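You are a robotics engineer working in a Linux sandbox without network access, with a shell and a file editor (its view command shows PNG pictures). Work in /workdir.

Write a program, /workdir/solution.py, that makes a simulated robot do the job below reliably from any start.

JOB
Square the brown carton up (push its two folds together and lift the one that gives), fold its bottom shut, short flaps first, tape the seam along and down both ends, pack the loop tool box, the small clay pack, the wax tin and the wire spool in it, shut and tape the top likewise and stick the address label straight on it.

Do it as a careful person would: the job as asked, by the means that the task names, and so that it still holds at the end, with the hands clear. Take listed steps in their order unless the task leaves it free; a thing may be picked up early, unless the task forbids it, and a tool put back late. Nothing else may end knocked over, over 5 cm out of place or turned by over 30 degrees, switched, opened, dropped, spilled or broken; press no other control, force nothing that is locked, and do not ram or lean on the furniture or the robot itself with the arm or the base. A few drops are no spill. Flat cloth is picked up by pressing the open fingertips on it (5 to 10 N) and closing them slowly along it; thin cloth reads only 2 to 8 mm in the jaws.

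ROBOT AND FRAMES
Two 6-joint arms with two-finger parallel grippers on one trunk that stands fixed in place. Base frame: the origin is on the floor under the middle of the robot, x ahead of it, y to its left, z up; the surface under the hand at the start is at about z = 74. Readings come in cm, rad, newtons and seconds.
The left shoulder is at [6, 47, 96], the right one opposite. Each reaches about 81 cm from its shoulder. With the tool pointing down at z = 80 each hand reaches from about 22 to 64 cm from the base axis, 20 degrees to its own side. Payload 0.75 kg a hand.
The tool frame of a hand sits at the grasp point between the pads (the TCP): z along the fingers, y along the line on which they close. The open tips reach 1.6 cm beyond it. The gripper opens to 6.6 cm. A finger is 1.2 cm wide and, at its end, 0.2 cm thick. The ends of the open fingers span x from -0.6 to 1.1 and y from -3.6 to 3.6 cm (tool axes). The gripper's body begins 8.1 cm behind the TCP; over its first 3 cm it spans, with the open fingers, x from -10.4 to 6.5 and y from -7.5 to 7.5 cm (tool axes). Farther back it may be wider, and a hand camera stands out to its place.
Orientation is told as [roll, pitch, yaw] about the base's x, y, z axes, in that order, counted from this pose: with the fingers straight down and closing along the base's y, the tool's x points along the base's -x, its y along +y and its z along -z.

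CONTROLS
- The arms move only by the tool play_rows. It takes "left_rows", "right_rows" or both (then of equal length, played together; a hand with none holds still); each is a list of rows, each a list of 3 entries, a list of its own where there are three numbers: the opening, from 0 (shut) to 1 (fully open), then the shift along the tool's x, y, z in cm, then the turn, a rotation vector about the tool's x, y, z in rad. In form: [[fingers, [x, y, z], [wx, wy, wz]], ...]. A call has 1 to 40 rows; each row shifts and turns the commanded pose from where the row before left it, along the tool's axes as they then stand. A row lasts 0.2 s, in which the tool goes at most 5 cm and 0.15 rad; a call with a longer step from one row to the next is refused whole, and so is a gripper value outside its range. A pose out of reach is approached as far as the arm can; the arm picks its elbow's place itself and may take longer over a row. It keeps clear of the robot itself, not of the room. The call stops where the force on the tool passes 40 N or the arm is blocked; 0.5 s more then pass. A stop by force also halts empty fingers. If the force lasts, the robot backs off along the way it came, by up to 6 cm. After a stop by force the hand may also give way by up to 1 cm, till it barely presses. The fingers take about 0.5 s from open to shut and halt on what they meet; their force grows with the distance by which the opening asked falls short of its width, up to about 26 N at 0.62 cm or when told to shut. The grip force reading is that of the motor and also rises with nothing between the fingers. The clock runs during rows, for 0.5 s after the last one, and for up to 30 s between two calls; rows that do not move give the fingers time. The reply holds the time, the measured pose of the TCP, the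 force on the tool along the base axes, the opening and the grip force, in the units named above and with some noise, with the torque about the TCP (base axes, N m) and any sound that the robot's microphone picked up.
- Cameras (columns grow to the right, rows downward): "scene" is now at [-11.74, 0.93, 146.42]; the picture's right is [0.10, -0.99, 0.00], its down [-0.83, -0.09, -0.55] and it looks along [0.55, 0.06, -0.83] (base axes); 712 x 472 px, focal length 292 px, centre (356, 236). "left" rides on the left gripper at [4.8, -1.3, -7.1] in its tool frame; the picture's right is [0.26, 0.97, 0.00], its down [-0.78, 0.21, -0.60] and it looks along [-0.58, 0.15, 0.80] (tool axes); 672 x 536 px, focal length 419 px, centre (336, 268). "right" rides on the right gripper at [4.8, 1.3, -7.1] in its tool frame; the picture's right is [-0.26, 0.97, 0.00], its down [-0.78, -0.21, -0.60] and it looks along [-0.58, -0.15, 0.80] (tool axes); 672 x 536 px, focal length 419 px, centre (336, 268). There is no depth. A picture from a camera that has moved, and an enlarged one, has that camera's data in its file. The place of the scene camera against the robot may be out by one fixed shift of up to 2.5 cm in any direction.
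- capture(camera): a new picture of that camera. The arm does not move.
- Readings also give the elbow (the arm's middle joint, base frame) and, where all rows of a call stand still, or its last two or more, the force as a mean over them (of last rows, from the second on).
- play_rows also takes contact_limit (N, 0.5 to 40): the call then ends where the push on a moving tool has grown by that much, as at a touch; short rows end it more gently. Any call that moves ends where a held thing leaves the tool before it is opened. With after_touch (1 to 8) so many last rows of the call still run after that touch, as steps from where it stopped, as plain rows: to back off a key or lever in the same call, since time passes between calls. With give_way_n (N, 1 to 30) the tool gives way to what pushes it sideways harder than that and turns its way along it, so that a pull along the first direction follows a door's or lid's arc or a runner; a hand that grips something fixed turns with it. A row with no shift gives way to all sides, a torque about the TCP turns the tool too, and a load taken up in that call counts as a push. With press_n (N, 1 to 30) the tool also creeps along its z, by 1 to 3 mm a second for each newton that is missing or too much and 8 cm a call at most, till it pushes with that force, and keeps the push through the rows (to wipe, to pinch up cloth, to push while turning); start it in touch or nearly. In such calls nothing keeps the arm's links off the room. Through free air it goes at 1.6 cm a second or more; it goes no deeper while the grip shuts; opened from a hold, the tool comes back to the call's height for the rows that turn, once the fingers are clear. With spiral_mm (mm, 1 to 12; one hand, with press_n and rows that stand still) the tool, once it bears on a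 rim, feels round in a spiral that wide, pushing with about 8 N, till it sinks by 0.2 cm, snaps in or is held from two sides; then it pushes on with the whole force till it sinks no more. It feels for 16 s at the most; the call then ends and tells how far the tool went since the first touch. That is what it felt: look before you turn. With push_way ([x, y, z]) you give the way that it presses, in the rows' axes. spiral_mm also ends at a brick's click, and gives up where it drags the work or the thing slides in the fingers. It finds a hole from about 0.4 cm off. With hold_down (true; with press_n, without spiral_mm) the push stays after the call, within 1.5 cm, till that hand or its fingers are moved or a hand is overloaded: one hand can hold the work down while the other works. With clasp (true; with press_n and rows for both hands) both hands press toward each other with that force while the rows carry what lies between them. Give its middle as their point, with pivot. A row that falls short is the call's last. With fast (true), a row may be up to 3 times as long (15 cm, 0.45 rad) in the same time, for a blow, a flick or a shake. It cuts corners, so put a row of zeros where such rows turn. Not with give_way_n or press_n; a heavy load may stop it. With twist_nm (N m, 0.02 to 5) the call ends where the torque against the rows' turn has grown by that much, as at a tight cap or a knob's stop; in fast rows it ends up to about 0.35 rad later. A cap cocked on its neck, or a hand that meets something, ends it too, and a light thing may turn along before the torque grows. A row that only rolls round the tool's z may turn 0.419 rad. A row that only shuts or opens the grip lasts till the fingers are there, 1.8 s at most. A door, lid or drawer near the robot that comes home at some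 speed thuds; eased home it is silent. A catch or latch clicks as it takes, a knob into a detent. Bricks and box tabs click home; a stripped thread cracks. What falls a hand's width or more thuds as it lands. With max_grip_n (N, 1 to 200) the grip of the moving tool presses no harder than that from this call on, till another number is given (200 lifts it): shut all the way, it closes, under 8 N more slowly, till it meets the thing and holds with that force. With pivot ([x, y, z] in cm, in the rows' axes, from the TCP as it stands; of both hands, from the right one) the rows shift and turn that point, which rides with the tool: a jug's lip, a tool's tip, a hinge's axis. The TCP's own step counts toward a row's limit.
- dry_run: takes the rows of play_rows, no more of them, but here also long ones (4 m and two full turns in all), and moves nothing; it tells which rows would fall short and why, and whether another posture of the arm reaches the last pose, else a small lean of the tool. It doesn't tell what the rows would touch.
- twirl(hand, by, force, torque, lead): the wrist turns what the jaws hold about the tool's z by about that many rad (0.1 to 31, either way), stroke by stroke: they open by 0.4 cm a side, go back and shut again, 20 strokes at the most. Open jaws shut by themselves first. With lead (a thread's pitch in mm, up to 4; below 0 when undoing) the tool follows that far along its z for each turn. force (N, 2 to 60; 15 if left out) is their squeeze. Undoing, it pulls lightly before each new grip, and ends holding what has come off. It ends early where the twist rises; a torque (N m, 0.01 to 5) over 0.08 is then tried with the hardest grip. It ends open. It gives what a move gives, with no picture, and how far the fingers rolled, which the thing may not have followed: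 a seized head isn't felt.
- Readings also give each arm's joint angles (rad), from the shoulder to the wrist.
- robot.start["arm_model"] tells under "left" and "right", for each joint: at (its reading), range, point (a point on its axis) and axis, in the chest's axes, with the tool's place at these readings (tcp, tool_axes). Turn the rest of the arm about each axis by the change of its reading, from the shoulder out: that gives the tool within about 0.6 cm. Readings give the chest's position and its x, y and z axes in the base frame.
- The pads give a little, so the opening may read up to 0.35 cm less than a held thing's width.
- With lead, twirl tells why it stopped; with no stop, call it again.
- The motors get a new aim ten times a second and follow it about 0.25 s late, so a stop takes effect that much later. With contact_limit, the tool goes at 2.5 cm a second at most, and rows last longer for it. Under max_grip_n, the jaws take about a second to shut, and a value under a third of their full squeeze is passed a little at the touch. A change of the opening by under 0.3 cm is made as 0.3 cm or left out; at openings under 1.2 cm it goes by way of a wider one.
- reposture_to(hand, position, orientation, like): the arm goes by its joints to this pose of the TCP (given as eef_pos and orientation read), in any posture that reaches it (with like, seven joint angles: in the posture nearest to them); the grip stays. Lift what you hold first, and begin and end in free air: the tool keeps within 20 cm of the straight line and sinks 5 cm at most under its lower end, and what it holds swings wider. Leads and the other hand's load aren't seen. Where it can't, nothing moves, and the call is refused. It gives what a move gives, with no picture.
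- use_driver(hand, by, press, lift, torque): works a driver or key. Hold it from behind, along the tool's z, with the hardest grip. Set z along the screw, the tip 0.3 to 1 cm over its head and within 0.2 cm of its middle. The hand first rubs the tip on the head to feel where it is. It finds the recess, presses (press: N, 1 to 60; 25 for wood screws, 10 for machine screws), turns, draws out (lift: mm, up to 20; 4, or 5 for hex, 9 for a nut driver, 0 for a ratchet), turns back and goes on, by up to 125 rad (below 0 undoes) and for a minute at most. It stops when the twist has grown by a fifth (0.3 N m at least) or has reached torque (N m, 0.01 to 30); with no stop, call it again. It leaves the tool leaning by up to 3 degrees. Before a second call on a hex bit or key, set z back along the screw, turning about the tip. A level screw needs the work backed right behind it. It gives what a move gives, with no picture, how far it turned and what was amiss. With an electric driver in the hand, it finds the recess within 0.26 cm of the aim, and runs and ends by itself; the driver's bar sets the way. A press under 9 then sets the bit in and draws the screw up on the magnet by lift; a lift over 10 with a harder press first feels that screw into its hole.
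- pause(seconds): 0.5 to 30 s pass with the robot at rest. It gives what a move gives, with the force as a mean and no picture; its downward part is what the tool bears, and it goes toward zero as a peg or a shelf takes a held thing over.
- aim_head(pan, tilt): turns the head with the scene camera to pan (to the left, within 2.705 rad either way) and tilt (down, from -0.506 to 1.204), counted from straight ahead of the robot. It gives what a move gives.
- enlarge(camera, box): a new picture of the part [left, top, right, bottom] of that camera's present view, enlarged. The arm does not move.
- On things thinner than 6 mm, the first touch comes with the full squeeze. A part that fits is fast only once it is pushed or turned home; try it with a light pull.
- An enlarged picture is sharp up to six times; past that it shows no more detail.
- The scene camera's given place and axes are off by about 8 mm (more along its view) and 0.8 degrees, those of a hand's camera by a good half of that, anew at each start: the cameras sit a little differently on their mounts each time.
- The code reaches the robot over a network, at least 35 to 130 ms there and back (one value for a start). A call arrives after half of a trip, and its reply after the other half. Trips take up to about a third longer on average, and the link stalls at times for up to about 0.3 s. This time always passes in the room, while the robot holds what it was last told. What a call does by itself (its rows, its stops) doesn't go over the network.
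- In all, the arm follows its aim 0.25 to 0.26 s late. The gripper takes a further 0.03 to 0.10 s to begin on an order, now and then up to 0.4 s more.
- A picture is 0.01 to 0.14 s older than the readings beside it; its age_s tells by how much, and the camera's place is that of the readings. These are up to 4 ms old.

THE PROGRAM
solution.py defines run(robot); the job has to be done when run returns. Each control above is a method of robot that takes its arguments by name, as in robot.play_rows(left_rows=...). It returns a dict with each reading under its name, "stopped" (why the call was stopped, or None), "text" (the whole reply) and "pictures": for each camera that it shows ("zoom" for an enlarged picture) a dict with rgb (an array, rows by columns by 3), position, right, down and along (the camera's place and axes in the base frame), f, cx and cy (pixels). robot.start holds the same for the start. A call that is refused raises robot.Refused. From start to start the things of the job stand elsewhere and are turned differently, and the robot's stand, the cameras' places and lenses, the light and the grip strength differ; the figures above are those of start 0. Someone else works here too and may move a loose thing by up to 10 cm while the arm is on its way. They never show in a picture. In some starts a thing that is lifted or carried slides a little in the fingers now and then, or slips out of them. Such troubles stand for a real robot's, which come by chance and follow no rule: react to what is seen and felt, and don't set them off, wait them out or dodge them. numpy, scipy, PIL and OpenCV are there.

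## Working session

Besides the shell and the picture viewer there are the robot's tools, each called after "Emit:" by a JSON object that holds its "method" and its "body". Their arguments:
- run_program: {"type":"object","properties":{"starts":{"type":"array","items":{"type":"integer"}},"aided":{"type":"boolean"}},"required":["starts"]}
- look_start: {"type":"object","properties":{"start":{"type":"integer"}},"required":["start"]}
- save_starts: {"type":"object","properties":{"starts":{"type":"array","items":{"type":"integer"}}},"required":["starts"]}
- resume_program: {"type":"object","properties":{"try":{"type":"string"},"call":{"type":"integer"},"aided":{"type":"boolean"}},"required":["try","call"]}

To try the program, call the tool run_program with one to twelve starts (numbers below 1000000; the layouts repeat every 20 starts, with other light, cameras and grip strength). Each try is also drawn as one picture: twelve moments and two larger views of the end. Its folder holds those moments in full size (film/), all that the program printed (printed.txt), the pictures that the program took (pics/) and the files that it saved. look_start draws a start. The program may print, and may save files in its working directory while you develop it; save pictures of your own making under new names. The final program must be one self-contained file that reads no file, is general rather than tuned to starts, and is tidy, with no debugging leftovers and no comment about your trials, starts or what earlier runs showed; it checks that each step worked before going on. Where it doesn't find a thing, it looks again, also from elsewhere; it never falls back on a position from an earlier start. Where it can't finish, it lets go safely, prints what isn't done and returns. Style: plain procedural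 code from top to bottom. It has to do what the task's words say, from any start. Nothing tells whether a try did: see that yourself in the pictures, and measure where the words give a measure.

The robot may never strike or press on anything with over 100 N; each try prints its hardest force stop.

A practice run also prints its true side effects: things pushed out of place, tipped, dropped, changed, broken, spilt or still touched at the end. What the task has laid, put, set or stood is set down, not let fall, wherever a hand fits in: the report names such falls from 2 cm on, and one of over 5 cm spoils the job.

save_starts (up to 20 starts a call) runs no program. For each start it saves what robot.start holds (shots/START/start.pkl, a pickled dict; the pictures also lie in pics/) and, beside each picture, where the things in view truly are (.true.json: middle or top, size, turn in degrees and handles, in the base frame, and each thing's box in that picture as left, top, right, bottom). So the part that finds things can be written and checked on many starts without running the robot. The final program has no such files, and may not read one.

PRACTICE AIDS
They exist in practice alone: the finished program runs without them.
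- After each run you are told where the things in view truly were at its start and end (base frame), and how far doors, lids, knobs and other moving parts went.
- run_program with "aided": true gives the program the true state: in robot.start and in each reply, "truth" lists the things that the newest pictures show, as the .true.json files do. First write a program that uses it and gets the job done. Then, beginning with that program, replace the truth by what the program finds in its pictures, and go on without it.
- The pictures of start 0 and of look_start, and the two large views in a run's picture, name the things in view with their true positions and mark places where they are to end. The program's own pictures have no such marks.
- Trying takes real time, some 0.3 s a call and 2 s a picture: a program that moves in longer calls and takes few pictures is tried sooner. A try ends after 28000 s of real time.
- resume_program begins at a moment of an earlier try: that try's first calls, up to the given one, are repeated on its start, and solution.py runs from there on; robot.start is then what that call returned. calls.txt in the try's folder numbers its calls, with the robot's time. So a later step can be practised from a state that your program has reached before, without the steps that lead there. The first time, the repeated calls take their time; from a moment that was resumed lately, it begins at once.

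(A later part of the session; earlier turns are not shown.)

Emit:
{"method": "run_program", "body": {"starts": [31,33,34,37,38,39,48,40,42,45,47,56], "aided": true}}

```text
start 31: the program ran to its end; ended at 1844 s after 867 calls; force stops 0; side effects: none; picture: runs/113_start31/film.png
truly, at the start (base frame, cm): brown carton middle [41.9, -7.4, 74.2], turned -70.0 degrees; loop tool box middle [61.0, 6.2, 75.2], turned 21.0 degrees; brown carton inside top [37.9, -8.8, 81.8], turned -70.0 degrees; small clay pack middle [39.3, 14.4, 75.6], turned 167.0 degrees; wax tin middle [47.5, 24.2, 75.3], turned 33.0 degrees; wire spool middle [41.5, 35.9, 75.7], turned -100.0 degrees; address label middle [64.5, 23.0, 81.5], turned -105.0 degrees; brown carton left bottom flap middle [32.9, -6.8, 74.8], turned to 0.0 degrees (shut 90.0, open 0.0); brown carton front bottom flap middle [33.7, -10.3, 74.2], turned to 0.0 degrees (shut 90.0, open 0.0); brown carton left wall middle [40.7, -4.1, 74.8], turned to 2.0 degrees (shut 90.0, open 0.0); brown carton back bottom flap middle [38.7, -24.4, 75.1], turned to 0.0 degrees (shut 90.0, open 0.0); lid middle [51.0, 47.5, 84.6], turned -90.0 degrees; brown carton back wall middle [46.9, -21.5, 75.1], turned to 178.0 degrees (shut 90.0, open 0.0); brown carton left top flap middle [48.4, -1.3, 74.8], turned to 0.0 degrees (shut 90.0, open 0.0); brown carton front top flap middle [50.0, -4.5, 74.2], turned to 0.0 degrees (shut 90.0, open 0.0); shellac tub middle [51.0, 47.5, 79.4], turned -90.0 degrees
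truly, at the end (base frame, cm): brown carton middle [44.3, -8.2, 79.0], turned -77.0 degrees; address label middle [33.7, -11.5, 84.0], turned -166.0 degrees; lid middle [51.0, 47.5, 84.6], turned -90.0 degrees; lid middle [51.0, -67.0, 84.6], turned -90.0 degrees; shellac tub middle [51.0, 47.5, 79.4], turned -90.0 degrees; clay slip tub middle [51.0, -67.0, 79.4], turned -90.0 degrees
truly, parts that move: brown carton left bottom flap turns from 90 (shut) to 0 (open) degrees: 0 at the start, 0 to 166.1 on the way, 89.7 at the end; brown carton front bottom flap turns from 90 (shut) to 0 (open) degrees: 0 at the start, -25.7 to 90.5 on the way, 90 at the end; brown carton left wall turns from 90 (shut) to 0 (open) degrees: 2 at the start, 2 to 135 on the way, 87.5 at the end; brown carton back bottom flap turns from 90 (shut) to 0 (open) degrees: 0 at the start, -24.8 to 90.6 on the way, 90 at the end; brown carton back wall turns from 90 (shut) to 0 (open) degrees: 178 at the start, 45 to 178 on the way, 92.5 at the end; brown carton left top flap turns from 90 (shut) to 0 (open) degrees: 0 at the start, 0 to 145 on the way, 90.5 at the end; brown carton front top flap turns from 90 (shut) to 0 (open) degrees: 0 at the start, -49.3 to 90.4 on the way, 90.3 at the end; brown carton back top flap turns from 90 (shut) to 0 (open) degrees: 0 at the start, -42.5 to 90.6 on the way, 90.4 at the end
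While trying to pack the clay pack: the clay pack is not in the left hand

start 33: the program ran to its end; ended at 1645 s after 773 calls; force stops 0; side effects: none; picture: runs/113_start33/film.png
truly, at the start (base frame, cm): brown carton middle [42.2, -6.5, 74.2], turned -59.0 degrees; loop tool box middle [55.9, 34.5, 75.2], turned 171.0 degrees; brown carton inside top [38.6, -8.6, 81.8], turned -59.0 degrees; small clay pack middle [44.7, 14.4, 75.6], turned 60.0 degrees; wax tin middle [33.1, 19.7, 75.3], turned -53.0 degrees; wire spool middle [32.7, 39.3, 75.7], turned 145.0 degrees; address label middle [60.5, 21.2, 81.5], turned -94.0 degrees; brown carton left bottom flap middle [33.3, -7.7, 74.8], turned to 0.0 degrees (shut 90.0, open 0.0); brown carton left wall middle [40.4, -3.5, 74.8], turned to 2.0 degrees (shut 90.0, open 0.0); brown carton front bottom flap middle [34.8, -10.9, 74.2], turned to 0.0 degrees (shut 90.0, open 0.0); brown carton left top flap middle [47.5, 0.7, 74.8], turned to 0.0 degrees (shut 90.0, open 0.0); brown carton front top flap middle [49.6, -2.1, 74.2], turned to 0.0 degrees (shut 90.0, open 0.0); lid middle [46.0, 47.5, 84.6], turned -90.0 degrees; brown carton back bottom flap middle [42.4, -23.8, 75.1], turned to 0.0 degrees (shut 90.0, open 0.0); brown carton back wall middle [49.8, -19.4, 75.1], turned to 178.0 degrees (shut 90.0, open 0.0); shellac tub middle [46.0, 47.5, 79.4], turned -90.0 degrees
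truly, at the end (base frame, cm): brown carton middle [40.8, -9.3, 79.0], turned -77.0 degrees; address label middle [31.1, -11.9, 84.0], turned -166.0 degrees; lid middle [46.0, 47.5, 84.6], turned -90.0 degrees; lid middle [46.0, -67.0, 84.6], turned -90.0 degrees; shellac tub middle [46.0, 47.5, 79.4], turned -90.0 degrees; clay slip tub middle [46.0, -67.0, 79.4], turned -90.0 degrees
truly, parts that move: brown carton left bottom flap turns from 90 (shut) to 0 (open) degrees: 0 at the start, -1.1 to 159.2 on the way, 89.7 at the end; brown carton left wall turns from 90 (shut) to 0 (open) degrees: 2 at the start, 2 to 135 on the way, 92.3 at the end; brown carton front bottom flap turns from 90 (shut) to 0 (open) degrees: 0 at the start, -26.1 to 90.6 on the way, 90 at the end; brown carton left top flap turns from 90 (shut) to 0 (open) degrees: 0 at the start, 0 to 168 on the way, 99.8 at the end; brown carton front top flap turns from 90 (shut) to 0 (open) degrees: 0 at the start, -42.8 to 90.6 on the way, 90.5 at the end; brown carton back bottom flap turns from 90 (shut) to 0 (open) degrees: 0 at the start, -26 to 90.7 on the way, 90 at the end; brown carton back wall turns from 90 (shut) to 0 (open) degrees: 178 at the start, 45 to 178 on the way, 87.7 at the end; brown carton back top flap turns from 90 (shut) to 0 (open) degrees: 0 at the start, -44.2 to 90.6 on the way, 90.5 at the end

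start 34: the program ran to its end; ended at 1605 s after 746 calls; force stops 0; side effects: none; picture: runs/113_start34/film.png
truly, at the start (base frame, cm): brown carton middle [46.0, -9.5, 74.2], turned -90.0 degrees; loop tool box middle [48.0, 8.7, 75.2], turned -117.0 degrees; brown carton inside top [41.8, -9.5, 81.8], turned -90.0 degrees; small clay pack middle [34.1, 19.3, 75.6], turned 75.0 degrees; wax tin middle [48.3, 25.1, 75.3], turned -25.0 degrees; wire spool middle [32.4, 31.4, 75.7], turned 81.0 degrees; address label middle [58.0, 15.0, 81.5], turned -90.0 degrees; lid middle [46.0, 42.5, 84.6], turned -90.0 degrees; shellac tub middle [46.0, 42.5, 79.4], turned -90.0 degrees; label feeder middle [60.6, 15.0, 77.7], turned -90.0 degrees; brown carton left bottom flap middle [37.8, -6.0, 74.8], turned to 0.0 degrees (shut 90.0, open 0.0); brown carton front bottom flap middle [37.4, -9.5, 74.2], turned to 0.0 degrees (shut 90.0, open 0.0); brown carton back bottom flap middle [37.4, -24.5, 75.1], turned to 0.0 degrees (shut 90.0, open 0.0); brown carton left wall middle [46.0, -6.0, 74.8], turned to 2.0 degrees (shut 90.0, open 0.0); brown carton left top flap middle [54.2, -6.0, 74.8], turned to 0.0 degrees (shut 90.0, open 0.0); brown carton back wall middle [46.0, -24.5, 75.1], turned to 178.0 degrees (shut 90.0, open 0.0)
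truly, at the end (base frame, cm): brown carton middle [40.8, -8.2, 79.0], turned -74.0 degrees; address label middle [30.0, -11.6, 84.0], turned -164.0 degrees; lid middle [46.0, 42.5, 84.6], turned -90.0 degrees; lid middle [46.0, -72.0, 84.6], turned -90.0 degrees; shellac tub middle [46.0, 42.5, 79.4], turned -90.0 degrees; clay slip tub middle [46.0, -72.0, 79.4], turned -90.0 degrees; red tape gun middle [50.6, -48.5, 76.9], turned 6.0 degrees
truly, parts that move: brown carton left bottom flap turns from 90 (shut) to 0 (open) degrees: 0 at the start, 0 to 159 on the way, 89.7 at the end; brown carton front bottom flap turns from 90 (shut) to 0 (open) degrees: 0 at the start, -27.1 to 90.5 on the way, 90 at the end; brown carton back bottom flap turns from 90 (shut) to 0 (open) degrees: 0 at the start, -25.7 to 90.7 on the way, 90 at the end; brown carton left wall turns from 90 (shut) to 0 (open) degrees: 2 at the start, 2 to 135 on the way, 87.4 at the end; brown carton left top flap turns from 90 (shut) to 0 (open) degrees: 0 at the start, 0 to 145.2 on the way, 90.5 at the end; brown carton back wall turns from 90 (shut) to 0 (open) degrees: 178 at the start, 45 to 178 on the way, 92.6 at the end; brown carton front top flap turns from 90 (shut) to 0 (open) degrees: 0 at the start, -47.5 to 90.4 on the way, 90.3 at the end; brown carton back top flap turns from 90 (shut) to 0 (open) degrees: 0 at the start, -42.3 to 90.5 on the way, 90.3 at the end

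start 37: the program ran to its end; ended at 1875 s after 957 calls; force stops 0; side effects: none; picture: runs/113_start37/film.png
truly, at the start (base frame, cm): brown carton middle [45.6, -11.7, 74.2], turned -98.0 degrees; loop tool box middle [46.5, 9.3, 75.2], turned 88.0 degrees; brown carton inside top [41.4, -11.1, 81.8], turned -98.0 degrees; small clay pack middle [35.8, 16.9, 75.6], turned -118.0 degrees; wax tin middle [32.1, 35.3, 75.3], turned -13.0 degrees; wire spool middle [54.0, 28.0, 75.7], turned 33.0 degrees; address label middle [57.4, 12.9, 81.5], turned -70.0 degrees; brown carton left bottom flap middle [37.9, -7.1, 74.8], turned to 0.0 degrees (shut 90.0, open 0.0); brown carton front bottom flap middle [37.0, -10.5, 74.2], turned to 0.0 degrees (shut 90.0, open 0.0); lid middle [46.0, 42.5, 84.6], turned -90.0 degrees; brown carton back bottom flap middle [35.0, -25.3, 75.1], turned to 0.0 degrees (shut 90.0, open 0.0); brown carton left wall middle [46.1, -8.2, 74.8], turned to 2.0 degrees (shut 90.0, open 0.0); shellac tub middle [46.0, 42.5, 79.4], turned -90.0 degrees; brown carton back wall middle [43.5, -26.5, 75.1], turned to 178.0 degrees (shut 90.0, open 0.0); brown carton left top flap middle [54.2, -9.3, 74.8], turned to 0.0 degrees (shut 90.0, open 0.0); brown carton front top flap middle [54.1, -12.9, 74.2], turned to 0.0 degrees (shut 90.0, open 0.0)
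truly, at the end (base frame, cm): brown carton middle [41.1, -8.6, 79.0], turned -78.0 degrees; loop tool box middle [37.0, -9.7, 75.9], turned -78.0 degrees; brown carton inside top [33.6, -10.2, 74.8], turned -78.0 degrees; small clay pack middle [30.6, -11.2, 76.3], turned 104.0 degrees; wax tin middle [30.4, -11.2, 79.2], turned 169.0 degrees; wire spool middle [36.8, -9.6, 78.8], turned -65.0 degrees; address label middle [57.4, 12.9, 81.5], turned -70.0 degrees; lid middle [46.0, 42.5, 84.6], turned -90.0 degrees; lid middle [46.0, -72.0, 84.6], turned -90.0 degrees; shellac tub middle [46.0, 42.5, 79.4], turned -90.0 degrees; clay slip tub middle [46.0, -72.0, 79.4], turned -90.0 degrees
truly, parts that move: brown carton left bottom flap turns from 90 (shut) to 0 (open) degrees: 0 at the start, 0 to 161.6 on the way, 89.7 at the end; brown carton front bottom flap turns from 90 (shut) to 0 (open) degrees: 0 at the start, -25.5 to 90.6 on the way, 90 at the end; brown carton back bottom flap turns from 90 (shut) to 0 (open) degrees: 0 at the start, -24.9 to 90.6 on the way, 90 at the end; brown carton left wall turns from 90 (shut) to 0 (open) degrees: 2 at the start, 2 to 135 on the way, 87.4 at the end; brown carton back wall turns from 90 (shut) to 0 (open) degrees: 178 at the start, 45 to 178 on the way, 92.6 at the end; brown carton left top flap turns from 90 (shut) to 0 (open) degrees: 0 at the start, 0 to 161 on the way, 94.3 at the end; brown carton front top flap turns from 90 (shut) to 0 (open) degrees: 0 at the start, -42.1 to 90.6 on the way, 90.4 at the end; brown carton back top flap turns from 90 (shut) to 0 (open) degrees: 0 at the start, -42.3 to 90.7 on the way, 90.5 at the end
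While trying to calibrate on the flat carton: the flat carton has been moved
While trying to pack the clay pack: the clay pack is not in the left hand
While trying to tape the top: the roller has snagged
While trying to tape the top: stopped in row 6 (right hand): the arm was blocked; the commanded pose is now the measured one
While trying to tape the top: the roller has snagged
FAILED tape the top

start 38: the program ran to its end; ended at 1232 s after 578 calls; force stops 1, the hardest at 40 N; side effects: none; picture: runs/113_start38/film.png
truly, at the start (base frame, cm): brown carton middle [41.4, -12.8, 74.2], turned -88.0 degrees; loop tool box middle [44.2, 18.0, 75.2], turned 78.0 degrees; brown carton inside top [37.2, -12.9, 81.8], turned -88.0 degrees; small clay pack middle [33.1, 5.3, 75.6], turned -74.0 degrees; wax tin middle [33.5, 16.5, 75.3], turned -65.0 degrees; wire spool middle [61.2, 26.7, 75.7], turned -144.0 degrees; address label middle [60.3, 8.8, 81.5], turned -62.0 degrees; brown carton left bottom flap middle [33.0, -9.5, 74.8], turned to 0.0 degrees (shut 90.0, open 0.0); brown carton front bottom flap middle [32.7, -13.1, 74.2], turned to 0.0 degrees (shut 90.0, open 0.0); brown carton left wall middle [41.2, -9.3, 74.8], turned to 2.0 degrees (shut 90.0, open 0.0); brown carton back bottom flap middle [33.3, -28.0, 75.1], turned to 0.0 degrees (shut 90.0, open 0.0); lid middle [46.0, 42.5, 84.6], turned -90.0 degrees; brown carton back wall middle [41.9, -27.7, 75.1], turned to 178.0 degrees (shut 90.0, open 0.0); brown carton left top flap middle [49.5, -9.0, 74.8], turned to 0.0 degrees (shut 90.0, open 0.0); brown carton front top flap middle [50.0, -12.5, 74.2], turned to 0.0 degrees (shut 90.0, open 0.0); brown carton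 back top flap middle [50.5, -27.4, 75.1], turned to 0.0 degrees (shut 90.0, open 0.0)
truly, at the end (base frame, cm): brown carton middle [26.8, -11.5, 86.4], turned -78.0 degrees; loop tool box middle [44.3, 18.1, 75.2], turned 78.0 degrees; brown carton inside top [34.3, -9.9, 90.6], turned -78.0 degrees; small clay pack middle [33.7, 33.0, 75.6], turned -179.0 degrees; wax tin middle [35.9, 23.6, 75.3], turned 114.0 degrees; wire spool middle [61.2, 26.7, 75.7], turned -144.0 degrees; address label middle [60.3, 8.8, 81.5], turned -62.0 degrees; lid middle [46.0, 42.5, 84.6], turned -90.0 degrees; lid middle [46.0, -72.0, 84.6], turned -90.0 degrees; shellac tub middle [46.0, 42.5, 79.4], turned -90.0 degrees; clay slip tub middle [46.0, -72.0, 79.4], turned -90.0 degrees; brown carton right wall middle [36.6, -20.9, 86.4], turned to 90.0 degrees (shut 90.0, open 0.0); brown carton right bottom flap middle [35.9, -17.2, 90.0], turned to 102.5 degrees (shut 90.0, open 0.0); red tape gun middle [51.2, -48.4, 76.9], turned 4.0 degrees
truly, parts that move: brown carton left bottom flap turns from 90 (shut) to 0 (open) degrees: 0 at the start, -1.1 to 161.8 on the way, 101.9 at the end; brown carton front bottom flap turns from 90 (shut) to 0 (open) degrees: 0 at the start, -24.1 to 91.2 on the way, 91.1 at the end; brown carton left wall turns from 90 (shut) to 0 (open) degrees: 2 at the start, 2 to 135 on the way, 90 at the end; brown carton back bottom flap turns from 90 (shut) to 0 (open) degrees: 0 at the start, -26.2 to 91.3 on the way, 91.1 at the end; brown carton back wall turns from 90 (shut) to 0 (open) degrees: 178 at the start, 45 to 178 on the way, 90 at the end; brown carton left top flap turns from 90 (shut) to 0 (open) degrees: 0 at the start, 0 to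 0.6 on the way, 0.5 at the end; brown carton front top flap turns from 90 (shut) to 0 (open) degrees: 0 at the start, -0.4 to 2.8 on the way, 0.1 at the end; brown carton back top flap turns from 90 (shut) to 0 (open) degrees: 0 at the start, -2.2 to 3.2 on the way, 1.3 at the end
While trying to tape the bottom: stopped in row 9 (left hand): the force on the tool passed its limit at 40 N (the readings are from after the stop); the commanded pose is now the measured one
FAILED tape the bottom

start 39: the program ran to its end; ended at 1724 s after 831 calls; force stops 0; side effects: none; picture: runs/113_start39/film.png
truly, at the start (base frame, cm): loop tool box middle [62.6, 32.0, 75.2], turned 79.0 degrees; brown carton inside top [44.1, -5.1, 81.8], turned -126.0 degrees; small clay pack middle [45.7, 31.7, 75.6], turned 161.0 degrees; wax tin middle [28.1, 27.8, 75.3], turned 97.0 degrees; wire spool middle [31.7, 13.7, 75.7], turned 171.0 degrees; address label middle [53.5, 15.0, 81.5], turned -76.0 degrees; brown carton back bottom flap middle [31.7, -14.6, 75.1], turned to 0.0 degrees (shut 90.0, open 0.0); brown carton front bottom flap middle [40.5, -2.5, 74.2], turned to 0.0 degrees (shut 90.0, open 0.0); brown carton back wall middle [38.7, -19.7, 75.1], turned to 178.0 degrees (shut 90.0, open 0.0); brown carton left bottom flap middle [42.9, 0.1, 74.8], turned to 0.0 degrees (shut 90.0, open 0.0); lid middle [41.0, 47.5, 84.6], turned -90.0 degrees; brown carton left wall middle [49.6, -4.7, 74.8], turned to 2.0 degrees (shut 90.0, open 0.0); shellac tub middle [41.0, 47.5, 79.4], turned -90.0 degrees; brown carton back top flap middle [45.7, -24.8, 75.1], turned to 0.0 degrees (shut 90.0, open 0.0); label feeder middle [56.0, 15.7, 77.7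], turned -76.0 degrees; brown carton front top flap middle [54.5, -12.7, 74.2], turned to 0.0 degrees (shut 90.0, open 0.0)
truly, at the end (base frame, cm): brown carton middle [41.3, -8.1, 79.0], turned -76.0 degrees; loop tool box middle [36.9, -10.1, 75.9], turned 103.0 degrees; wax tin middle [30.6, -10.7, 79.2], turned -177.0 degrees; wire spool middle [37.8, -9.0, 78.8], turned -126.0 degrees; address label middle [53.5, 15.0, 81.5], turned -76.0 degrees; lid middle [41.0, 47.5, 84.6], turned -90.0 degrees; lid middle [41.0, -67.0, 84.6], turned -90.0 degrees; red tape gun middle [32.9, -43.4, 78.9], turned 55.0 degrees; shellac tub middle [41.0, 47.5, 79.4], turned -90.0 degrees; clay slip tub middle [41.0, -67.0, 79.4], turned -90.0 degrees
truly, parts that move: brown carton back bottom flap turns from 90 (shut) to 0 (open) degrees: 0 at the start, -27 to 90.6 on the way, 90 at the end; brown carton front bottom flap turns from 90 (shut) to 0 (open) degrees: 0 at the start, -24.4 to 90.9 on the way, 90 at the end; brown carton back wall turns from 90 (shut) to 0 (open) degrees: 178 at the start, 45 to 178 on the way, 91.7 at the end; brown carton left bottom flap turns from 90 (shut) to 0 (open) degrees: 0 at the start, -1.1 to 162 on the way, 89.7 at the end; brown carton left wall turns from 90 (shut) to 0 (open) degrees: 2 at the start, 2 to 135 on the way, 88.3 at the end; brown carton back top flap turns from 90 (shut) to 0 (open) degrees: 0 at the start, -45.5 to 90.5 on the way, 53.4 at the end; brown carton front top flap turns from 90 (shut) to 0 (open) degrees: 0 at the start, -46.6 to 90.8 on the way, 53.6 at the end; brown carton left top flap turns from 90 (shut) to 0 (open) degrees: 0 at the start, 0 to 162.9 on the way, 97.7 at the end
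While trying to tape the top: the tape gun is not in the right hand
FAILED tape the top

start 48: the program ran to its end; ended at 1710 s after 800 calls; force stops 1, the hardest at 40 N; side effects: none; picture: runs/113_start48/film.png
truly, at the start (base frame, cm): brown carton middle [40.3, -16.3, 74.2], turned -86.0 degrees; loop tool box middle [48.5, 5.4, 75.2], turned 103.0 degrees; brown carton inside top [36.1, -16.6, 81.8], turned -86.0 degrees; small clay pack middle [30.3, 6.2, 75.6], turned -55.0 degrees; wax tin middle [55.2, 26.5, 75.3], turned -163.0 degrees; wire spool middle [44.1, 20.2, 75.7], turned -122.0 degrees; address label middle [57.2, 7.3, 81.5], turned -95.0 degrees; brown carton left bottom flap middle [31.8, -13.4, 74.8], turned to 0.0 degrees (shut 90.0, open 0.0); lid middle [41.0, 37.5, 84.6], turned -90.0 degrees; brown carton front bottom flap middle [31.7, -16.9, 74.2], turned to 0.0 degrees (shut 90.0, open 0.0); brown carton left wall middle [40.1, -12.8, 74.8], turned to 2.0 degrees (shut 90.0, open 0.0); brown carton back bottom flap middle [32.9, -31.9, 75.1], turned to 0.0 degrees (shut 90.0, open 0.0); shellac tub middle [41.0, 37.5, 79.4], turned -90.0 degrees; brown carton left top flap middle [48.3, -12.2, 74.8], turned to 0.0 degrees (shut 90.0, open 0.0); brown carton back wall middle [41.5, -31.2, 75.1], turned to 178.0 degrees (shut 90.0, open 0.0); brown carton front top flap middle [48.9, -15.6, 74.2], turned to 0.0 degrees (shut 90.0, open 0.0)
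truly, at the end (base frame, cm): brown carton middle [40.8, -8.6, 79.0], turned -77.0 degrees; address label middle [30.0, -11.0, 84.0], turned -166.0 degrees; lid middle [41.0, 37.5, 84.6], turned -90.0 degrees; lid middle [41.0, -77.0, 84.6], turned -90.0 degrees; shellac tub middle [41.0, 37.5, 79.4], turned -90.0 degrees; red tape gun middle [44.9, -53.0, 76.9], turned 5.0 degrees; clay slip tub middle [41.0, -77.0, 79.4], turned -90.0 degrees
truly, parts that move: brown carton left bottom flap turns from 90 (shut) to 0 (open) degrees: 0 at the start, -1.1 to 163.8 on the way, 89.7 at the end; brown carton front bottom flap turns from 90 (shut) to 0 (open) degrees: 0 at the start, -25.3 to 90.9 on the way, 90 at the end; brown carton left wall turns from 90 (shut) to 0 (open) degrees: 2 at the start, 2 to 135 on the way, 89.8 at the end; brown carton back bottom flap turns from 90 (shut) to 0 (open) degrees: 0 at the start, -25.9 to 90.9 on the way, 90 at the end; brown carton left top flap turns from 90 (shut) to 0 (open) degrees: 0 at the start, -0.1 to 145.1 on the way, 93.8 at the end; brown carton back wall turns from 90 (shut) to 0 (open) degrees: 178 at the start, 45 to 178 on the way, 90.2 at the end; brown carton front top flap turns from 90 (shut) to 0 (open) degrees: 0 at the start, -44.6 to 90.7 on the way, 90.6 at the end; brown carton back top flap turns from 90 (shut) to 0 (open) degrees: 0 at the start, -41 to 90.8 on the way, 90.6 at the end
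While trying to square the carton up: stopped in row 32 (right hand): the force on the tool passed its limit at 40 N (the readings are from after the stop); the commanded pose is now the measured one

start 40: the program ran to its end; ended at 1901 s after 924 calls; force stops 1, the hardest at 40 N; side effects: none; picture: runs/113_start40/film.png
truly, at the start (base frame, cm): brown carton middle [50.0, -3.0, 74.2], turned -110.0 degrees; loop tool box middle [46.4, 32.8, 75.2], turned 85.0 degrees; brown carton inside top [46.0, -1.6, 81.8], turned -110.0 degrees; small clay pack middle [29.3, 13.8, 75.6], turned 82.0 degrees; wax tin middle [46.7, 15.9, 75.3], turned -165.0 degrees; wire spool middle [64.1, 35.3, 75.7], turned 173.0 degrees; address label middle [60.9, 23.7, 81.5], turned -104.0 degrees; brown carton back bottom flap middle [36.8, -14.3, 75.1], turned to 0.0 degrees (shut 90.0, open 0.0); brown carton front bottom flap middle [41.8, -0.2, 74.2], turned to 0.0 degrees (shut 90.0, open 0.0); brown carton left bottom flap middle [43.4, 3.0, 74.8], turned to 0.0 degrees (shut 90.0, open 0.0); brown carton back wall middle [45.0, -17.2, 75.1], turned to 178.0 degrees (shut 90.0, open 0.0); brown carton left wall middle [51.1, 0.3, 74.8], turned to 2.0 degrees (shut 90.0, open 0.0); brown carton back top flap middle [53.1, -20.1, 75.1], turned to 0.0 degrees (shut 90.0, open 0.0); brown carton front top flap middle [58.1, -5.9, 74.2], turned to 0.0 degrees (shut 90.0, open 0.0); brown carton left top flap middle [58.9, -2.5, 74.8], turned to 0.0 degrees (shut 90.0, open 0.0); lid middle [46.0, 52.5, 84.6], turned -90.0 degrees
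truly, at the end (base frame, cm): brown carton middle [41.4, -8.6, 79.0], turned -78.0 degrees; address label middle [31.0, -11.3, 84.0], turned -166.0 degrees; lid middle [46.0, 52.5, 84.6], turned -90.0 degrees; lid middle [46.0, -62.0, 84.6], turned -90.0 degrees; shellac tub middle [46.0, 52.5, 79.4], turned -90.0 degrees; clay slip tub middle [46.0, -62.0, 79.4], turned -90.0 degrees
truly, parts that move: brown carton back bottom flap turns from 90 (shut) to 0 (open) degrees: 0 at the start, -24.1 to 90.5 on the way, 90 at the end; brown carton front bottom flap turns from 90 (shut) to 0 (open) degrees: 0 at the start, -25 to 90.5 on the way, 90 at the end; brown carton left bottom flap turns from 90 (shut) to 0 (open) degrees: 0 at the start, -0.3 to 156 on the way, 89.7 at the end; brown carton back wall turns from 90 (shut) to 0 (open) degrees: 178 at the start, 45 to 178 on the way, 92.3 at the end; brown carton left wall turns from 90 (shut) to 0 (open) degrees: 2 at the start, 2 to 135 on the way, 87.7 at the end; brown carton back top flap turns from 90 (shut) to 0 (open) degrees: 0 at the start, -42.7 to 90.7 on the way, 90.5 at the end; brown carton front top flap turns from 90 (shut) to 0 (open) degrees: 0 at the start, -41.5 to 90.5 on the way, 90.4 at the end; brown carton left top flap turns from 90 (shut) to 0 (open) degrees: 0 at the start, 0 to 162.9 on the way, 93.4 at the end
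While trying to square the carton up: stopped in row 15 (right hand): the force on the tool passed its limit at 40 N (the readings are from after the stop); the commanded pose is now the measured one
  return _methods._mean(a, axis=axis, dtype=dtype,
  ret = um.true_divide(
While trying to pack the loop tool box: the loop tool box was not found

start 42: the program ran to its end; ended at 1630 s after 747 calls; force stops 0; side effects: none; picture: runs/113_start42/film.png
truly, at the start (base frame, cm): brown carton middle [50.0, -13.1, 74.2], turned -114.0 degrees; loop tool box middle [50.3, 21.0, 75.2], turned 1.0 degrees; brown carton inside top [46.1, -11.4, 81.8], turned -114.0 degrees; small clay pack middle [46.2, 11.0, 75.6], turned 69.0 degrees; wax tin middle [44.5, 29.7, 75.3], turned -152.0 degrees; wire spool middle [63.4, 33.4, 75.7], turned -176.0 degrees; address label middle [63.4, 15.1, 81.5], turned -78.0 degrees; lid middle [51.0, 42.5, 84.6], turned -90.0 degrees; shellac tub middle [51.0, 42.5, 79.4], turned -90.0 degrees; label feeder middle [66.0, 15.7, 77.7], turned -78.0 degrees; brown carton front bottom flap middle [42.1, -9.6, 74.2], turned to 0.0 degrees (shut 90.0, open 0.0); brown carton left bottom flap middle [43.9, -6.5, 74.8], turned to 0.0 degrees (shut 90.0, open 0.0); brown carton back bottom flap middle [36.0, -23.3, 75.1], turned to 0.0 degrees (shut 90.0, open 0.0); brown carton left wall middle [51.4, -9.9, 74.8], turned to 2.0 degrees (shut 90.0, open 0.0); brown carton back wall middle [43.9, -26.8, 75.1], turned to 178.0 degrees (shut 90.0, open 0.0); brown carton left top flap middle [58.9, -13.2, 74.8], turned to 0.0 degrees (shut 90.0, open 0.0)
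truly, at the end (base frame, cm): brown carton middle [44.2, -8.5, 79.0], turned -77.0 degrees; address label middle [33.2, -11.0, 84.0], turned -167.0 degrees; lid middle [51.0, 42.5, 84.6], turned -90.0 degrees; lid middle [51.0, -72.0, 84.6], turned -90.0 degrees; shellac tub middle [51.0, 42.5, 79.4], turned -90.0 degrees; clay slip tub middle [51.0, -72.0, 79.4], turned -90.0 degrees
truly, parts that move: brown carton front bottom flap turns from 90 (shut) to 0 (open) degrees: 0 at the start, -26.3 to 90.5 on the way, 90 at the end; brown carton left bottom flap turns from 90 (shut) to 0 (open) degrees: 0 at the start, -1.4 to 160.9 on the way, 89.7 at the end; brown carton back bottom flap turns from 90 (shut) to 0 (open) degrees: 0 at the start, -25.9 to 90.6 on the way, 90 at the end; brown carton left wall turns from 90 (shut) to 0 (open) degrees: 2 at the start, 2 to 135 on the way, 87.5 at the end; brown carton back wall turns from 90 (shut) to 0 (open) degrees: 178 at the start, 45 to 178 on the way, 92.5 at the end; brown carton left top flap turns from 90 (shut) to 0 (open) degrees: 0 at the start, 0 to 156.1 on the way, 89.9 at the end; brown carton front top flap turns from 90 (shut) to 0 (open) degrees: 0 at the start, -43.3 to 90.3 on the way, 90.2 at the end; brown carton right bottom flap turns from 90 (shut) to 0 (open) degrees: -0 at the start, -0 to 166.3 on the way, 89.7 at the end

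start 45: the program ran to its end; ended at 1851 s after 896 calls; force stops 0; side effects: none; picture: runs/113_start45/film.png
truly, at the start (base frame, cm): brown carton middle [38.8, -6.3, 74.2], turned -69.0 degrees; loop tool box middle [42.8, 19.3, 75.2], turned -95.0 degrees; brown carton inside top [34.8, -7.8, 81.8], turned -69.0 degrees; small clay pack middle [29.7, 13.9, 75.6], turned 61.0 degrees; wax tin middle [33.9, 30.1, 75.3], turned -60.0 degrees; wire spool middle [53.4, 39.9, 75.7], turned 54.0 degrees; address label middle [54.7, 15.0, 81.5], turned -67.0 degrees; brown carton left bottom flap middle [29.8, -6.0, 74.8], turned to 0.0 degrees (shut 90.0, open 0.0); brown carton front bottom flap middle [30.7, -9.5, 74.2], turned to 0.0 degrees (shut 90.0, open 0.0); brown carton left wall middle [37.5, -3.0, 74.8], turned to 2.0 degrees (shut 90.0, open 0.0); brown carton back bottom flap middle [36.2, -23.4, 75.1], turned to 0.0 degrees (shut 90.0, open 0.0); brown carton left top flap middle [45.2, 0.0, 74.8], turned to 0.0 degrees (shut 90.0, open 0.0); brown carton back wall middle [44.2, -20.3, 75.1], turned to 178.0 degrees (shut 90.0, open 0.0); brown carton front top flap middle [46.8, -3.1, 74.2], turned to 0.0 degrees (shut 90.0, open 0.0); lid middle [41.0, 47.5, 84.6], turned -90.0 degrees; label feeder middle [57.0, 16.0, 77.7], turned -67.0 degrees
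truly, at the end (base frame, cm): brown carton middle [40.4, -7.9, 79.0], turned -76.0 degrees; address label middle [30.0, -10.4, 84.0], turned -165.0 degrees; lid middle [41.0, 47.5, 84.6], turned -90.0 degrees; lid middle [41.0, -67.0, 84.6], turned -90.0 degrees; shellac tub middle [41.0, 47.5, 79.4], turned -90.0 degrees; clay slip tub middle [41.0, -67.0, 79.4], turned -90.0 degrees; red tape gun middle [45.9, -42.9, 76.9], turned 6.0 degrees
truly, parts that move: brown carton left bottom flap turns from 90 (shut) to 0 (open) degrees: 0 at the start, -1.2 to 160.9 on the way, 89.7 at the end; brown carton front bottom flap turns from 90 (shut) to 0 (open) degrees: 0 at the start, -25.7 to 90.4 on the way, 90 at the end; brown carton left wall turns from 90 (shut) to 0 (open) degrees: 2 at the start, 2 to 135 on the way, 87.4 at the end; brown carton back bottom flap turns from 90 (shut) to 0 (open) degrees: 0 at the start, -27.2 to 90.5 on the way, 90 at the end; brown carton left top flap turns from 90 (shut) to 0 (open) degrees: 0 at the start, 0 to 164.3 on the way, 99.9 at the end; brown carton back wall turns from 90 (shut) to 0 (open) degrees: 178 at the start, 45 to 178 on the way, 92.6 at the end; brown carton front top flap turns from 90 (shut) to 0 (open) degrees: 0 at the start, -44.9 to 90.6 on the way, 90.5 at the end; brown carton back top flap turns from 90 (shut) to 0 (open) degrees: 0 at the start, -46.1 to 90.8 on the way, 90.5 at the end
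While trying to calibrate on the flat carton: the flat carton has been moved
While trying to calibrate on the flat carton: the flat carton has been moved

start 47: the program ran to its end; ended at 1767 s after 829 calls; force stops 0; side effects: none; picture: runs/113_start47/film.png
truly, at the start (base frame, cm): brown carton middle [40.6, -8.0, 74.2], turned -65.0 degrees; loop tool box middle [40.3, 17.1, 75.2], turned -104.0 degrees; brown carton inside top [36.8, -9.8, 81.8], turned -65.0 degrees; small clay pack middle [50.1, 35.8, 75.6], turned -172.0 degrees; wax tin middle [29.6, 9.2, 75.3], turned 97.0 degrees; wire spool middle [30.0, 25.2, 75.7], turned -90.0 degrees; address label middle [53.6, 18.5, 81.5], turned -54.0 degrees; brown carton left bottom flap middle [31.7, -8.3, 74.8], turned to 0.0 degrees (shut 90.0, open 0.0); brown carton left wall middle [39.1, -4.9, 74.8], turned to 2.0 degrees (shut 90.0, open 0.0); brown carton front bottom flap middle [32.8, -11.7, 74.2], turned to 0.0 degrees (shut 90.0, open 0.0); label feeder middle [55.7, 20.1, 77.7], turned -54.0 degrees; brown carton left top flap middle [46.6, -1.4, 74.8], turned to 0.0 degrees (shut 90.0, open 0.0); brown carton front top flap middle [48.4, -4.4, 74.2], turned to 0.0 degrees (shut 90.0, open 0.0); lid middle [41.0, 47.5, 84.6], turned -90.0 degrees; brown carton back bottom flap middle [39.1, -25.3, 75.1], turned to 0.0 degrees (shut 90.0, open 0.0); brown carton back wall middle [46.9, -21.6, 75.1], turned to 178.0 degrees (shut 90.0, open 0.0)
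truly, at the end (base frame, cm): brown carton middle [40.9, -8.2, 79.0], turned -77.0 degrees; address label middle [30.0, -10.3, 84.0], turned -167.0 degrees; lid middle [41.0, 47.5, 84.6], turned -90.0 degrees; lid middle [41.0, -67.0, 84.6], turned -90.0 degrees; shellac tub middle [41.0, 47.5, 79.4], turned -90.0 degrees; clay slip tub middle [41.0, -67.0, 79.4], turned -90.0 degrees; red tape gun middle [44.7, -43.5, 76.9], turned 5.0 degrees
truly, parts that move: brown carton left bottom flap turns from 90 (shut) to 0 (open) degrees: 0 at the start, 0 to 156 on the way, 89.7 at the end; brown carton left wall turns from 90 (shut) to 0 (open) degrees: 2 at the start, 2 to 135 on the way, 87.6 at the end; brown carton front bottom flap turns from 90 (shut) to 0 (open) degrees: 0 at the start, -26 to 90.5 on the way, 90 at the end; brown carton left top flap turns from 90 (shut) to 0 (open) degrees: 0 at the start, 0 to 145.1 on the way, 90.5 at the end; brown carton front top flap turns from 90 (shut) to 0 (open) degrees: 0 at the start, -48.1 to 90.5 on the way, 90.3 at the end; brown carton back bottom flap turns from 90 (shut) to 0 (open) degrees: 0 at the start, -25.2 to 90.7 on the way, 90 at the end; brown carton back wall turns from 90 (shut) to 0 (open) degrees: 178 at the start, 45 to 178 on the way, 92.4 at the end; brown carton back top flap turns from 90 (shut) to 0 (open) degrees: 0 at the start, -45 to 90.6 on the way, 90.4 at the end
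While trying to pack the wire spool: the wire spool has been moved

start 56: the program ran to its end; ended at 1643 s after 769 calls; force stops 0; side effects: none; picture: runs/113_start56/film.png
truly, at the start (base frame, cm): loop tool box middle [35.3, 19.6, 75.2], turned -62.0 degrees; brown carton inside top [52.4, -10.9, 81.8], turned -141.0 degrees; small clay pack middle [34.8, 6.3, 75.6], turned -125.0 degrees; wax tin middle [56.8, 24.6, 75.3], turned -112.0 degrees; wire spool middle [32.6, 32.6, 75.7], turned 42.0 degrees; address label middle [47.0, 12.8, 81.5], turned -105.0 degrees; brown carton back bottom flap middle [37.9, -16.8, 75.1], turned to 0.0 degrees (shut 90.0, open 0.0); lid middle [46.0, 42.5, 84.6], turned -90.0 degrees; brown carton back wall middle [43.3, -23.6, 75.1], turned to 178.0 degrees (shut 90.0, open 0.0); label feeder middle [49.5, 12.1, 77.7], turned -105.0 degrees; brown carton front bottom flap middle [49.6, -7.5, 74.2], turned to 0.0 degrees (shut 90.0, open 0.0); shellac tub middle [46.0, 42.5, 79.4], turned -90.0 degrees; brown carton left bottom flap middle [52.6, -5.6, 74.8], turned to 0.0 degrees (shut 90.0, open 0.0); brown carton back top flap middle [48.7, -30.3, 75.1], turned to 0.0 degrees (shut 90.0, open 0.0); brown carton left wall middle [57.7, -12.0, 74.8], turned to 2.0 degrees (shut 90.0, open 0.0); brown carton front top flap middle [60.4, -20.9, 74.2], turned to 0.0 degrees (shut 90.0, open 0.0)
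truly, at the end (base frame, cm): brown carton middle [40.6, -7.9, 79.0], turned -76.0 degrees; address label middle [30.2, -11.1, 84.0], turned -166.0 degrees; lid middle [46.0, 42.5, 84.6], turned -90.0 degrees; lid middle [46.0, -72.0, 84.6], turned -90.0 degrees; shellac tub middle [46.0, 42.5, 79.4], turned -90.0 degrees; clay slip tub middle [46.0, -72.0, 79.4], turned -90.0 degrees; red tape gun middle [49.9, -48.2, 76.9], turned 5.0 degrees
truly, parts that move: brown carton back bottom flap turns from 90 (shut) to 0 (open) degrees: 0 at the start, -25.1 to 90.7 on the way, 90 at the end; brown carton back wall turns from 90 (shut) to 0 (open) degrees: 178 at the start, 45 to 178 on the way, 91.7 at the end; brown carton front bottom flap turns from 90 (shut) to 0 (open) degrees: 0 at the start, -26.8 to 90.9 on the way, 90 at the end; brown carton left bottom flap turns from 90 (shut) to 0 (open) degrees: 0 at the start, 0 to 166.5 on the way, 89.7 at the end; brown carton back top flap turns from 90 (shut) to 0 (open) degrees: 0 at the start, -39.2 to 90.4 on the way, 90.3 at the end; brown carton left wall turns from 90 (shut) to 0 (open) degrees: 2 at the start, 2 to 135 on the way, 88.3 at the end; brown carton front top flap turns from 90 (shut) to 0 (open) degrees: 0 at the start, -39.2 to 90.6 on the way, 90.5 at the end; brown carton left top flap turns from 90 (shut) to 0 (open) degrees: 0 at the start, 0 to 164.5 on the way, 99.8 at the end
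```

```bash
cd /workdir; cat solution.py; cat lg.sh; wc -l dev/*.py; cat dev/hooks.py
```

```text
import sys; sys.path.insert(0,'/workdir/dev')
from hooks import *
def run(robot): drive(robot)
#!/bin/bash
# lg.sh [run glob] [grep -v pattern] : compact log
d=$(ls -d /workdir/runs/${1:-*} | sort -V | tail -1); echo $d
grep -v "^ *File\|~~~\|^Traceback\|^    \|held thing left${2:+\\|$2}" $d/log.txt | sed 's/  */ /g; s/ q \[.*//; s/ er \[[^]]*\]//; s/array//g' | cut -c1-${CUT:-150} | awk '/heard/{printf "%s", $0; next}1' | sed "s/ TEXT \['heard://g; s/'\]//g" | tail -${TAIL:-200}
   258 dev/back.py
     9 dev/base0.py
    35 dev/dbg.py
   102 dev/exp_close.py
    49 dev/exp_gun1.py
    33 dev/exp_sq1.py
    56 dev/exp_stand.py
    87 dev/exp_tape.py
    68 dev/exp_tape1.py
    51 dev/exp_tape2.py
    47 dev/fake.py
    63 dev/fitflat.py
    43 dev/fitjoint.py
    22 dev/fitk.py
   376 dev/front.py
    55 dev/hooks.py
   530 dev/job.py
    41 dev/kin.py
    34 dev/layouts.py
    34 dev/lib0.py
    70 dev/mock.py
   332 dev/motion.py
   161 dev/motion_old.py
   190 dev/see2.py
    20 dev/t1.py
    28 dev/t2.py
    16 dev/t3.py
    17 dev/tfit.py
    21 dev/tools.py
    12 dev/tthings.py
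   528 dev/vision.py
  3388 total
from dbg import *
import vision,job,front,back
from back import *
N={'loop tool box':'loop tool box','clay pack':'small clay pack','wire spool':'wire spool','wax tin':'wax tin','label':'address label','gun':'red tape gun'}
RB=[None]
def save(shot,tag,draw=lambda im:0):
    name=f'{RB[0].n:04d}_{tag}'.replace(' ','')
    keep({k:v for k,v in shot.items() if k!='colours'},name); im=shot['rgb'][:,:,::-1].copy(); draw(im)
    os.makedirs('o',exist_ok=True); cv2.imwrite(f'o/{name}.jpg',im)
def DEBUG(robot,tag,*a,**k):
    robot=RB[0]; n=f'[{robot.n}]'
    if tag=='item':
        name,q,shot,*more=a; base=name.replace(' there',''); t=S['things'].get('handle' if base=='gun' else base); tr=T.get(N[base])
        log(n,name,f'{q:.2f}',*[f'{x:.2f}' for x in more],t and vec(*t[:3]).round(1),tr and t and ('err',(vec(*t[:2])-tr['centre'][:2]).round(1),round((t[2]-tr['yaw']+45)%90-45)))
        if 'tool' in shot or q<.6: save(shot,name,lambda im:t and cv2.polylines(im,[cv2.convexHull(project(shot,solid(t,7.5*(base=='label'))).astype(np.int32))],True,(255,255,0)))
    elif tag=='carton':
        s,e,b,shot=a; d={''.join(w[0] for w in m[13:].replace(' flap','').split()):round(t['now']) for m,t in T.items() if 'now' in t and 'carton' in m}
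        log(n,'carton',s.round(1),f'{e:.2f} {b:.2f}',' '.join(f'{k}{v}' for k,v in d.items() if k[1]!='w' or k=='lw'))
        save(shot,'carton',lambda im:[cv2.circle(im,(int(u),int(v)),1,(255,255,0),-1) for u,v in carton_edges(shot,carton_panels(s,S.get('stance','lying')))[0]])
    elif tag in('grasp','goal','note'): log(n,tag,*[np.round(x,1) if not isinstance(x,str) else x for x in a])
    elif tag=='packed': save(a[1],'packed'); log('packed',a[0],round(a[2],3),{n:round(covered(a[1],np.float32(colours(a[1])[v[3]]>.5),[solid((*S['carton'][:3],14,19,0,4),4)])[1],3) for n,v in PACKING.items()},T.get(N[a[0]],{}).get('centre'))
    elif tag=='picture': save(a[0],'pic')
    elif tag=='label': save(a[0],'lab'); tr=T.get('address label'); k=T.get('brown carton'); log(n,'label true',tr and (tr['centre'],tr['yaw']),k and k['yaw'])
    elif tag=='film': save(close_up(robot,a[0],16),'film'); tr=T.get('address label'); log(n,'film',tr and (tr['centre'],tr['yaw']))
    elif tag=='mishap':
        log(n,'MISHAP',a[0]); st(n+' at',*HANDS); log('where',' < '.join(f'{f.name}:{f.lineno}' for f in traceback.extract_tb(a[0].__traceback__)[:0:-1] if f.name not in('play','send','move','shift','g')))
        if 'overview' in S: save(close_up(robot,vec(40,0,TABLE+8),34),'mishap')
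    elif tag=='tape':
        r=roller_place(box_at(S['carton']),0); r=roller_place(box_at(S['carton']),pried()*(-1 if r[0]>15 and r[2]<0 else 1))
        log(n,'tape',a[0] if isinstance(a[0],str) else a[0][:3].round(1),'r',r.round(1),'F',force('right').round(0),'L',force('left').round(0),'w',width('right'),'q',joints('right').round(1),S['read']['right_grasp_force'])
        if S.get('film'):
            c,u,w=box_at(S['carton']); save(close_up(robot,c+r[0]*u-11*u+4*UP,16),'t'); g=T.get('red tape gun'); k=T.get('brown carton inside')
            if g and k: log('   true gun',(np.array([u,w,UP])@(vec(*g['centre'])-c)+vec(11.35,0,0)).round(1),g['yaw'],'carton',(np.array([u,w,UP])@(vec(*k['top'])-c)).round(1),k['yaw'],'roll',(np.array([u,w,UP])@(pose('right')[0]+pose('right')[1]@SLANT.T@ROLL-c)+vec(11.35,0,0)).round(1),'handle',g.get('handles') and (np.array([u,w,UP])@(vec(*g['handles'][0])-c)+vec(11.35,0,0)).round(1),'tilt',g.get('tilt'),'tcp',(np.array([u,w,UP])@(pose('right')[0]-c)+vec(11.35,0,0)).round(1))
    elif tag=='width': log('width',width(a[0])) if abs(width(a[0])-.3)>.12 else 0
    elif k.get('quiet'): pass
    else: st(f'{n} {tag}',*a) if a else None
vision.DEBUG=job.DEBUG=front.DEBUG=back.DEBUG=DEBUG
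def drive(robot,steps=None,until=99):
    steps=steps or STEPS; first_step=0
    if robot.start.get('time_s',1)!=0:
        src,k=open('/workdir/resume.txt').read().split()[:2]; first_step=int(k)+1
        n,state,t,tt=pickle.load(open(f'/workdir/runs/{src}/ck_{k}.pkl','rb'))
        robot=Counter(robot,n); S.clear(); S.update(state,heard=[]); T.update(t); TT.update(tt)
    else:
        robot=Counter(robot); begin(robot); T.update({t['name']:t for t in robot.start.get('truth',[])}); TT.update(T)
        S['variant']=int(robot.start['left_eef_pos'][0]*100)%2
    RB[0]=robot
    try:
        for k,step in list(enumerate(steps))[first_step:until+1]:
            S['step']=k; ok=persist(robot,*step)
            pickle.dump((robot.n,S,T,TT),open(f'ck_{k}.pkl','wb')); pickle.dump(REC,open('rec.pkl','wb'))
            log('==','done' if ok else 'FAILED',k,step[0],'tries',S['attempt']+1,'call',robot.n,'t',S['read']['time_s'],*(('gun',TT['red tape gun']['centre'][:2],TT['red tape gun']['yaw']) if k in(1,7,16) and 'red tape gun' in TT else ()))
            if not ok: print('FAILED',step[0]); break
    except Exception:
        log(traceback.format_exc()); print('EXC',traceback.format_exc()[-300:])
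```

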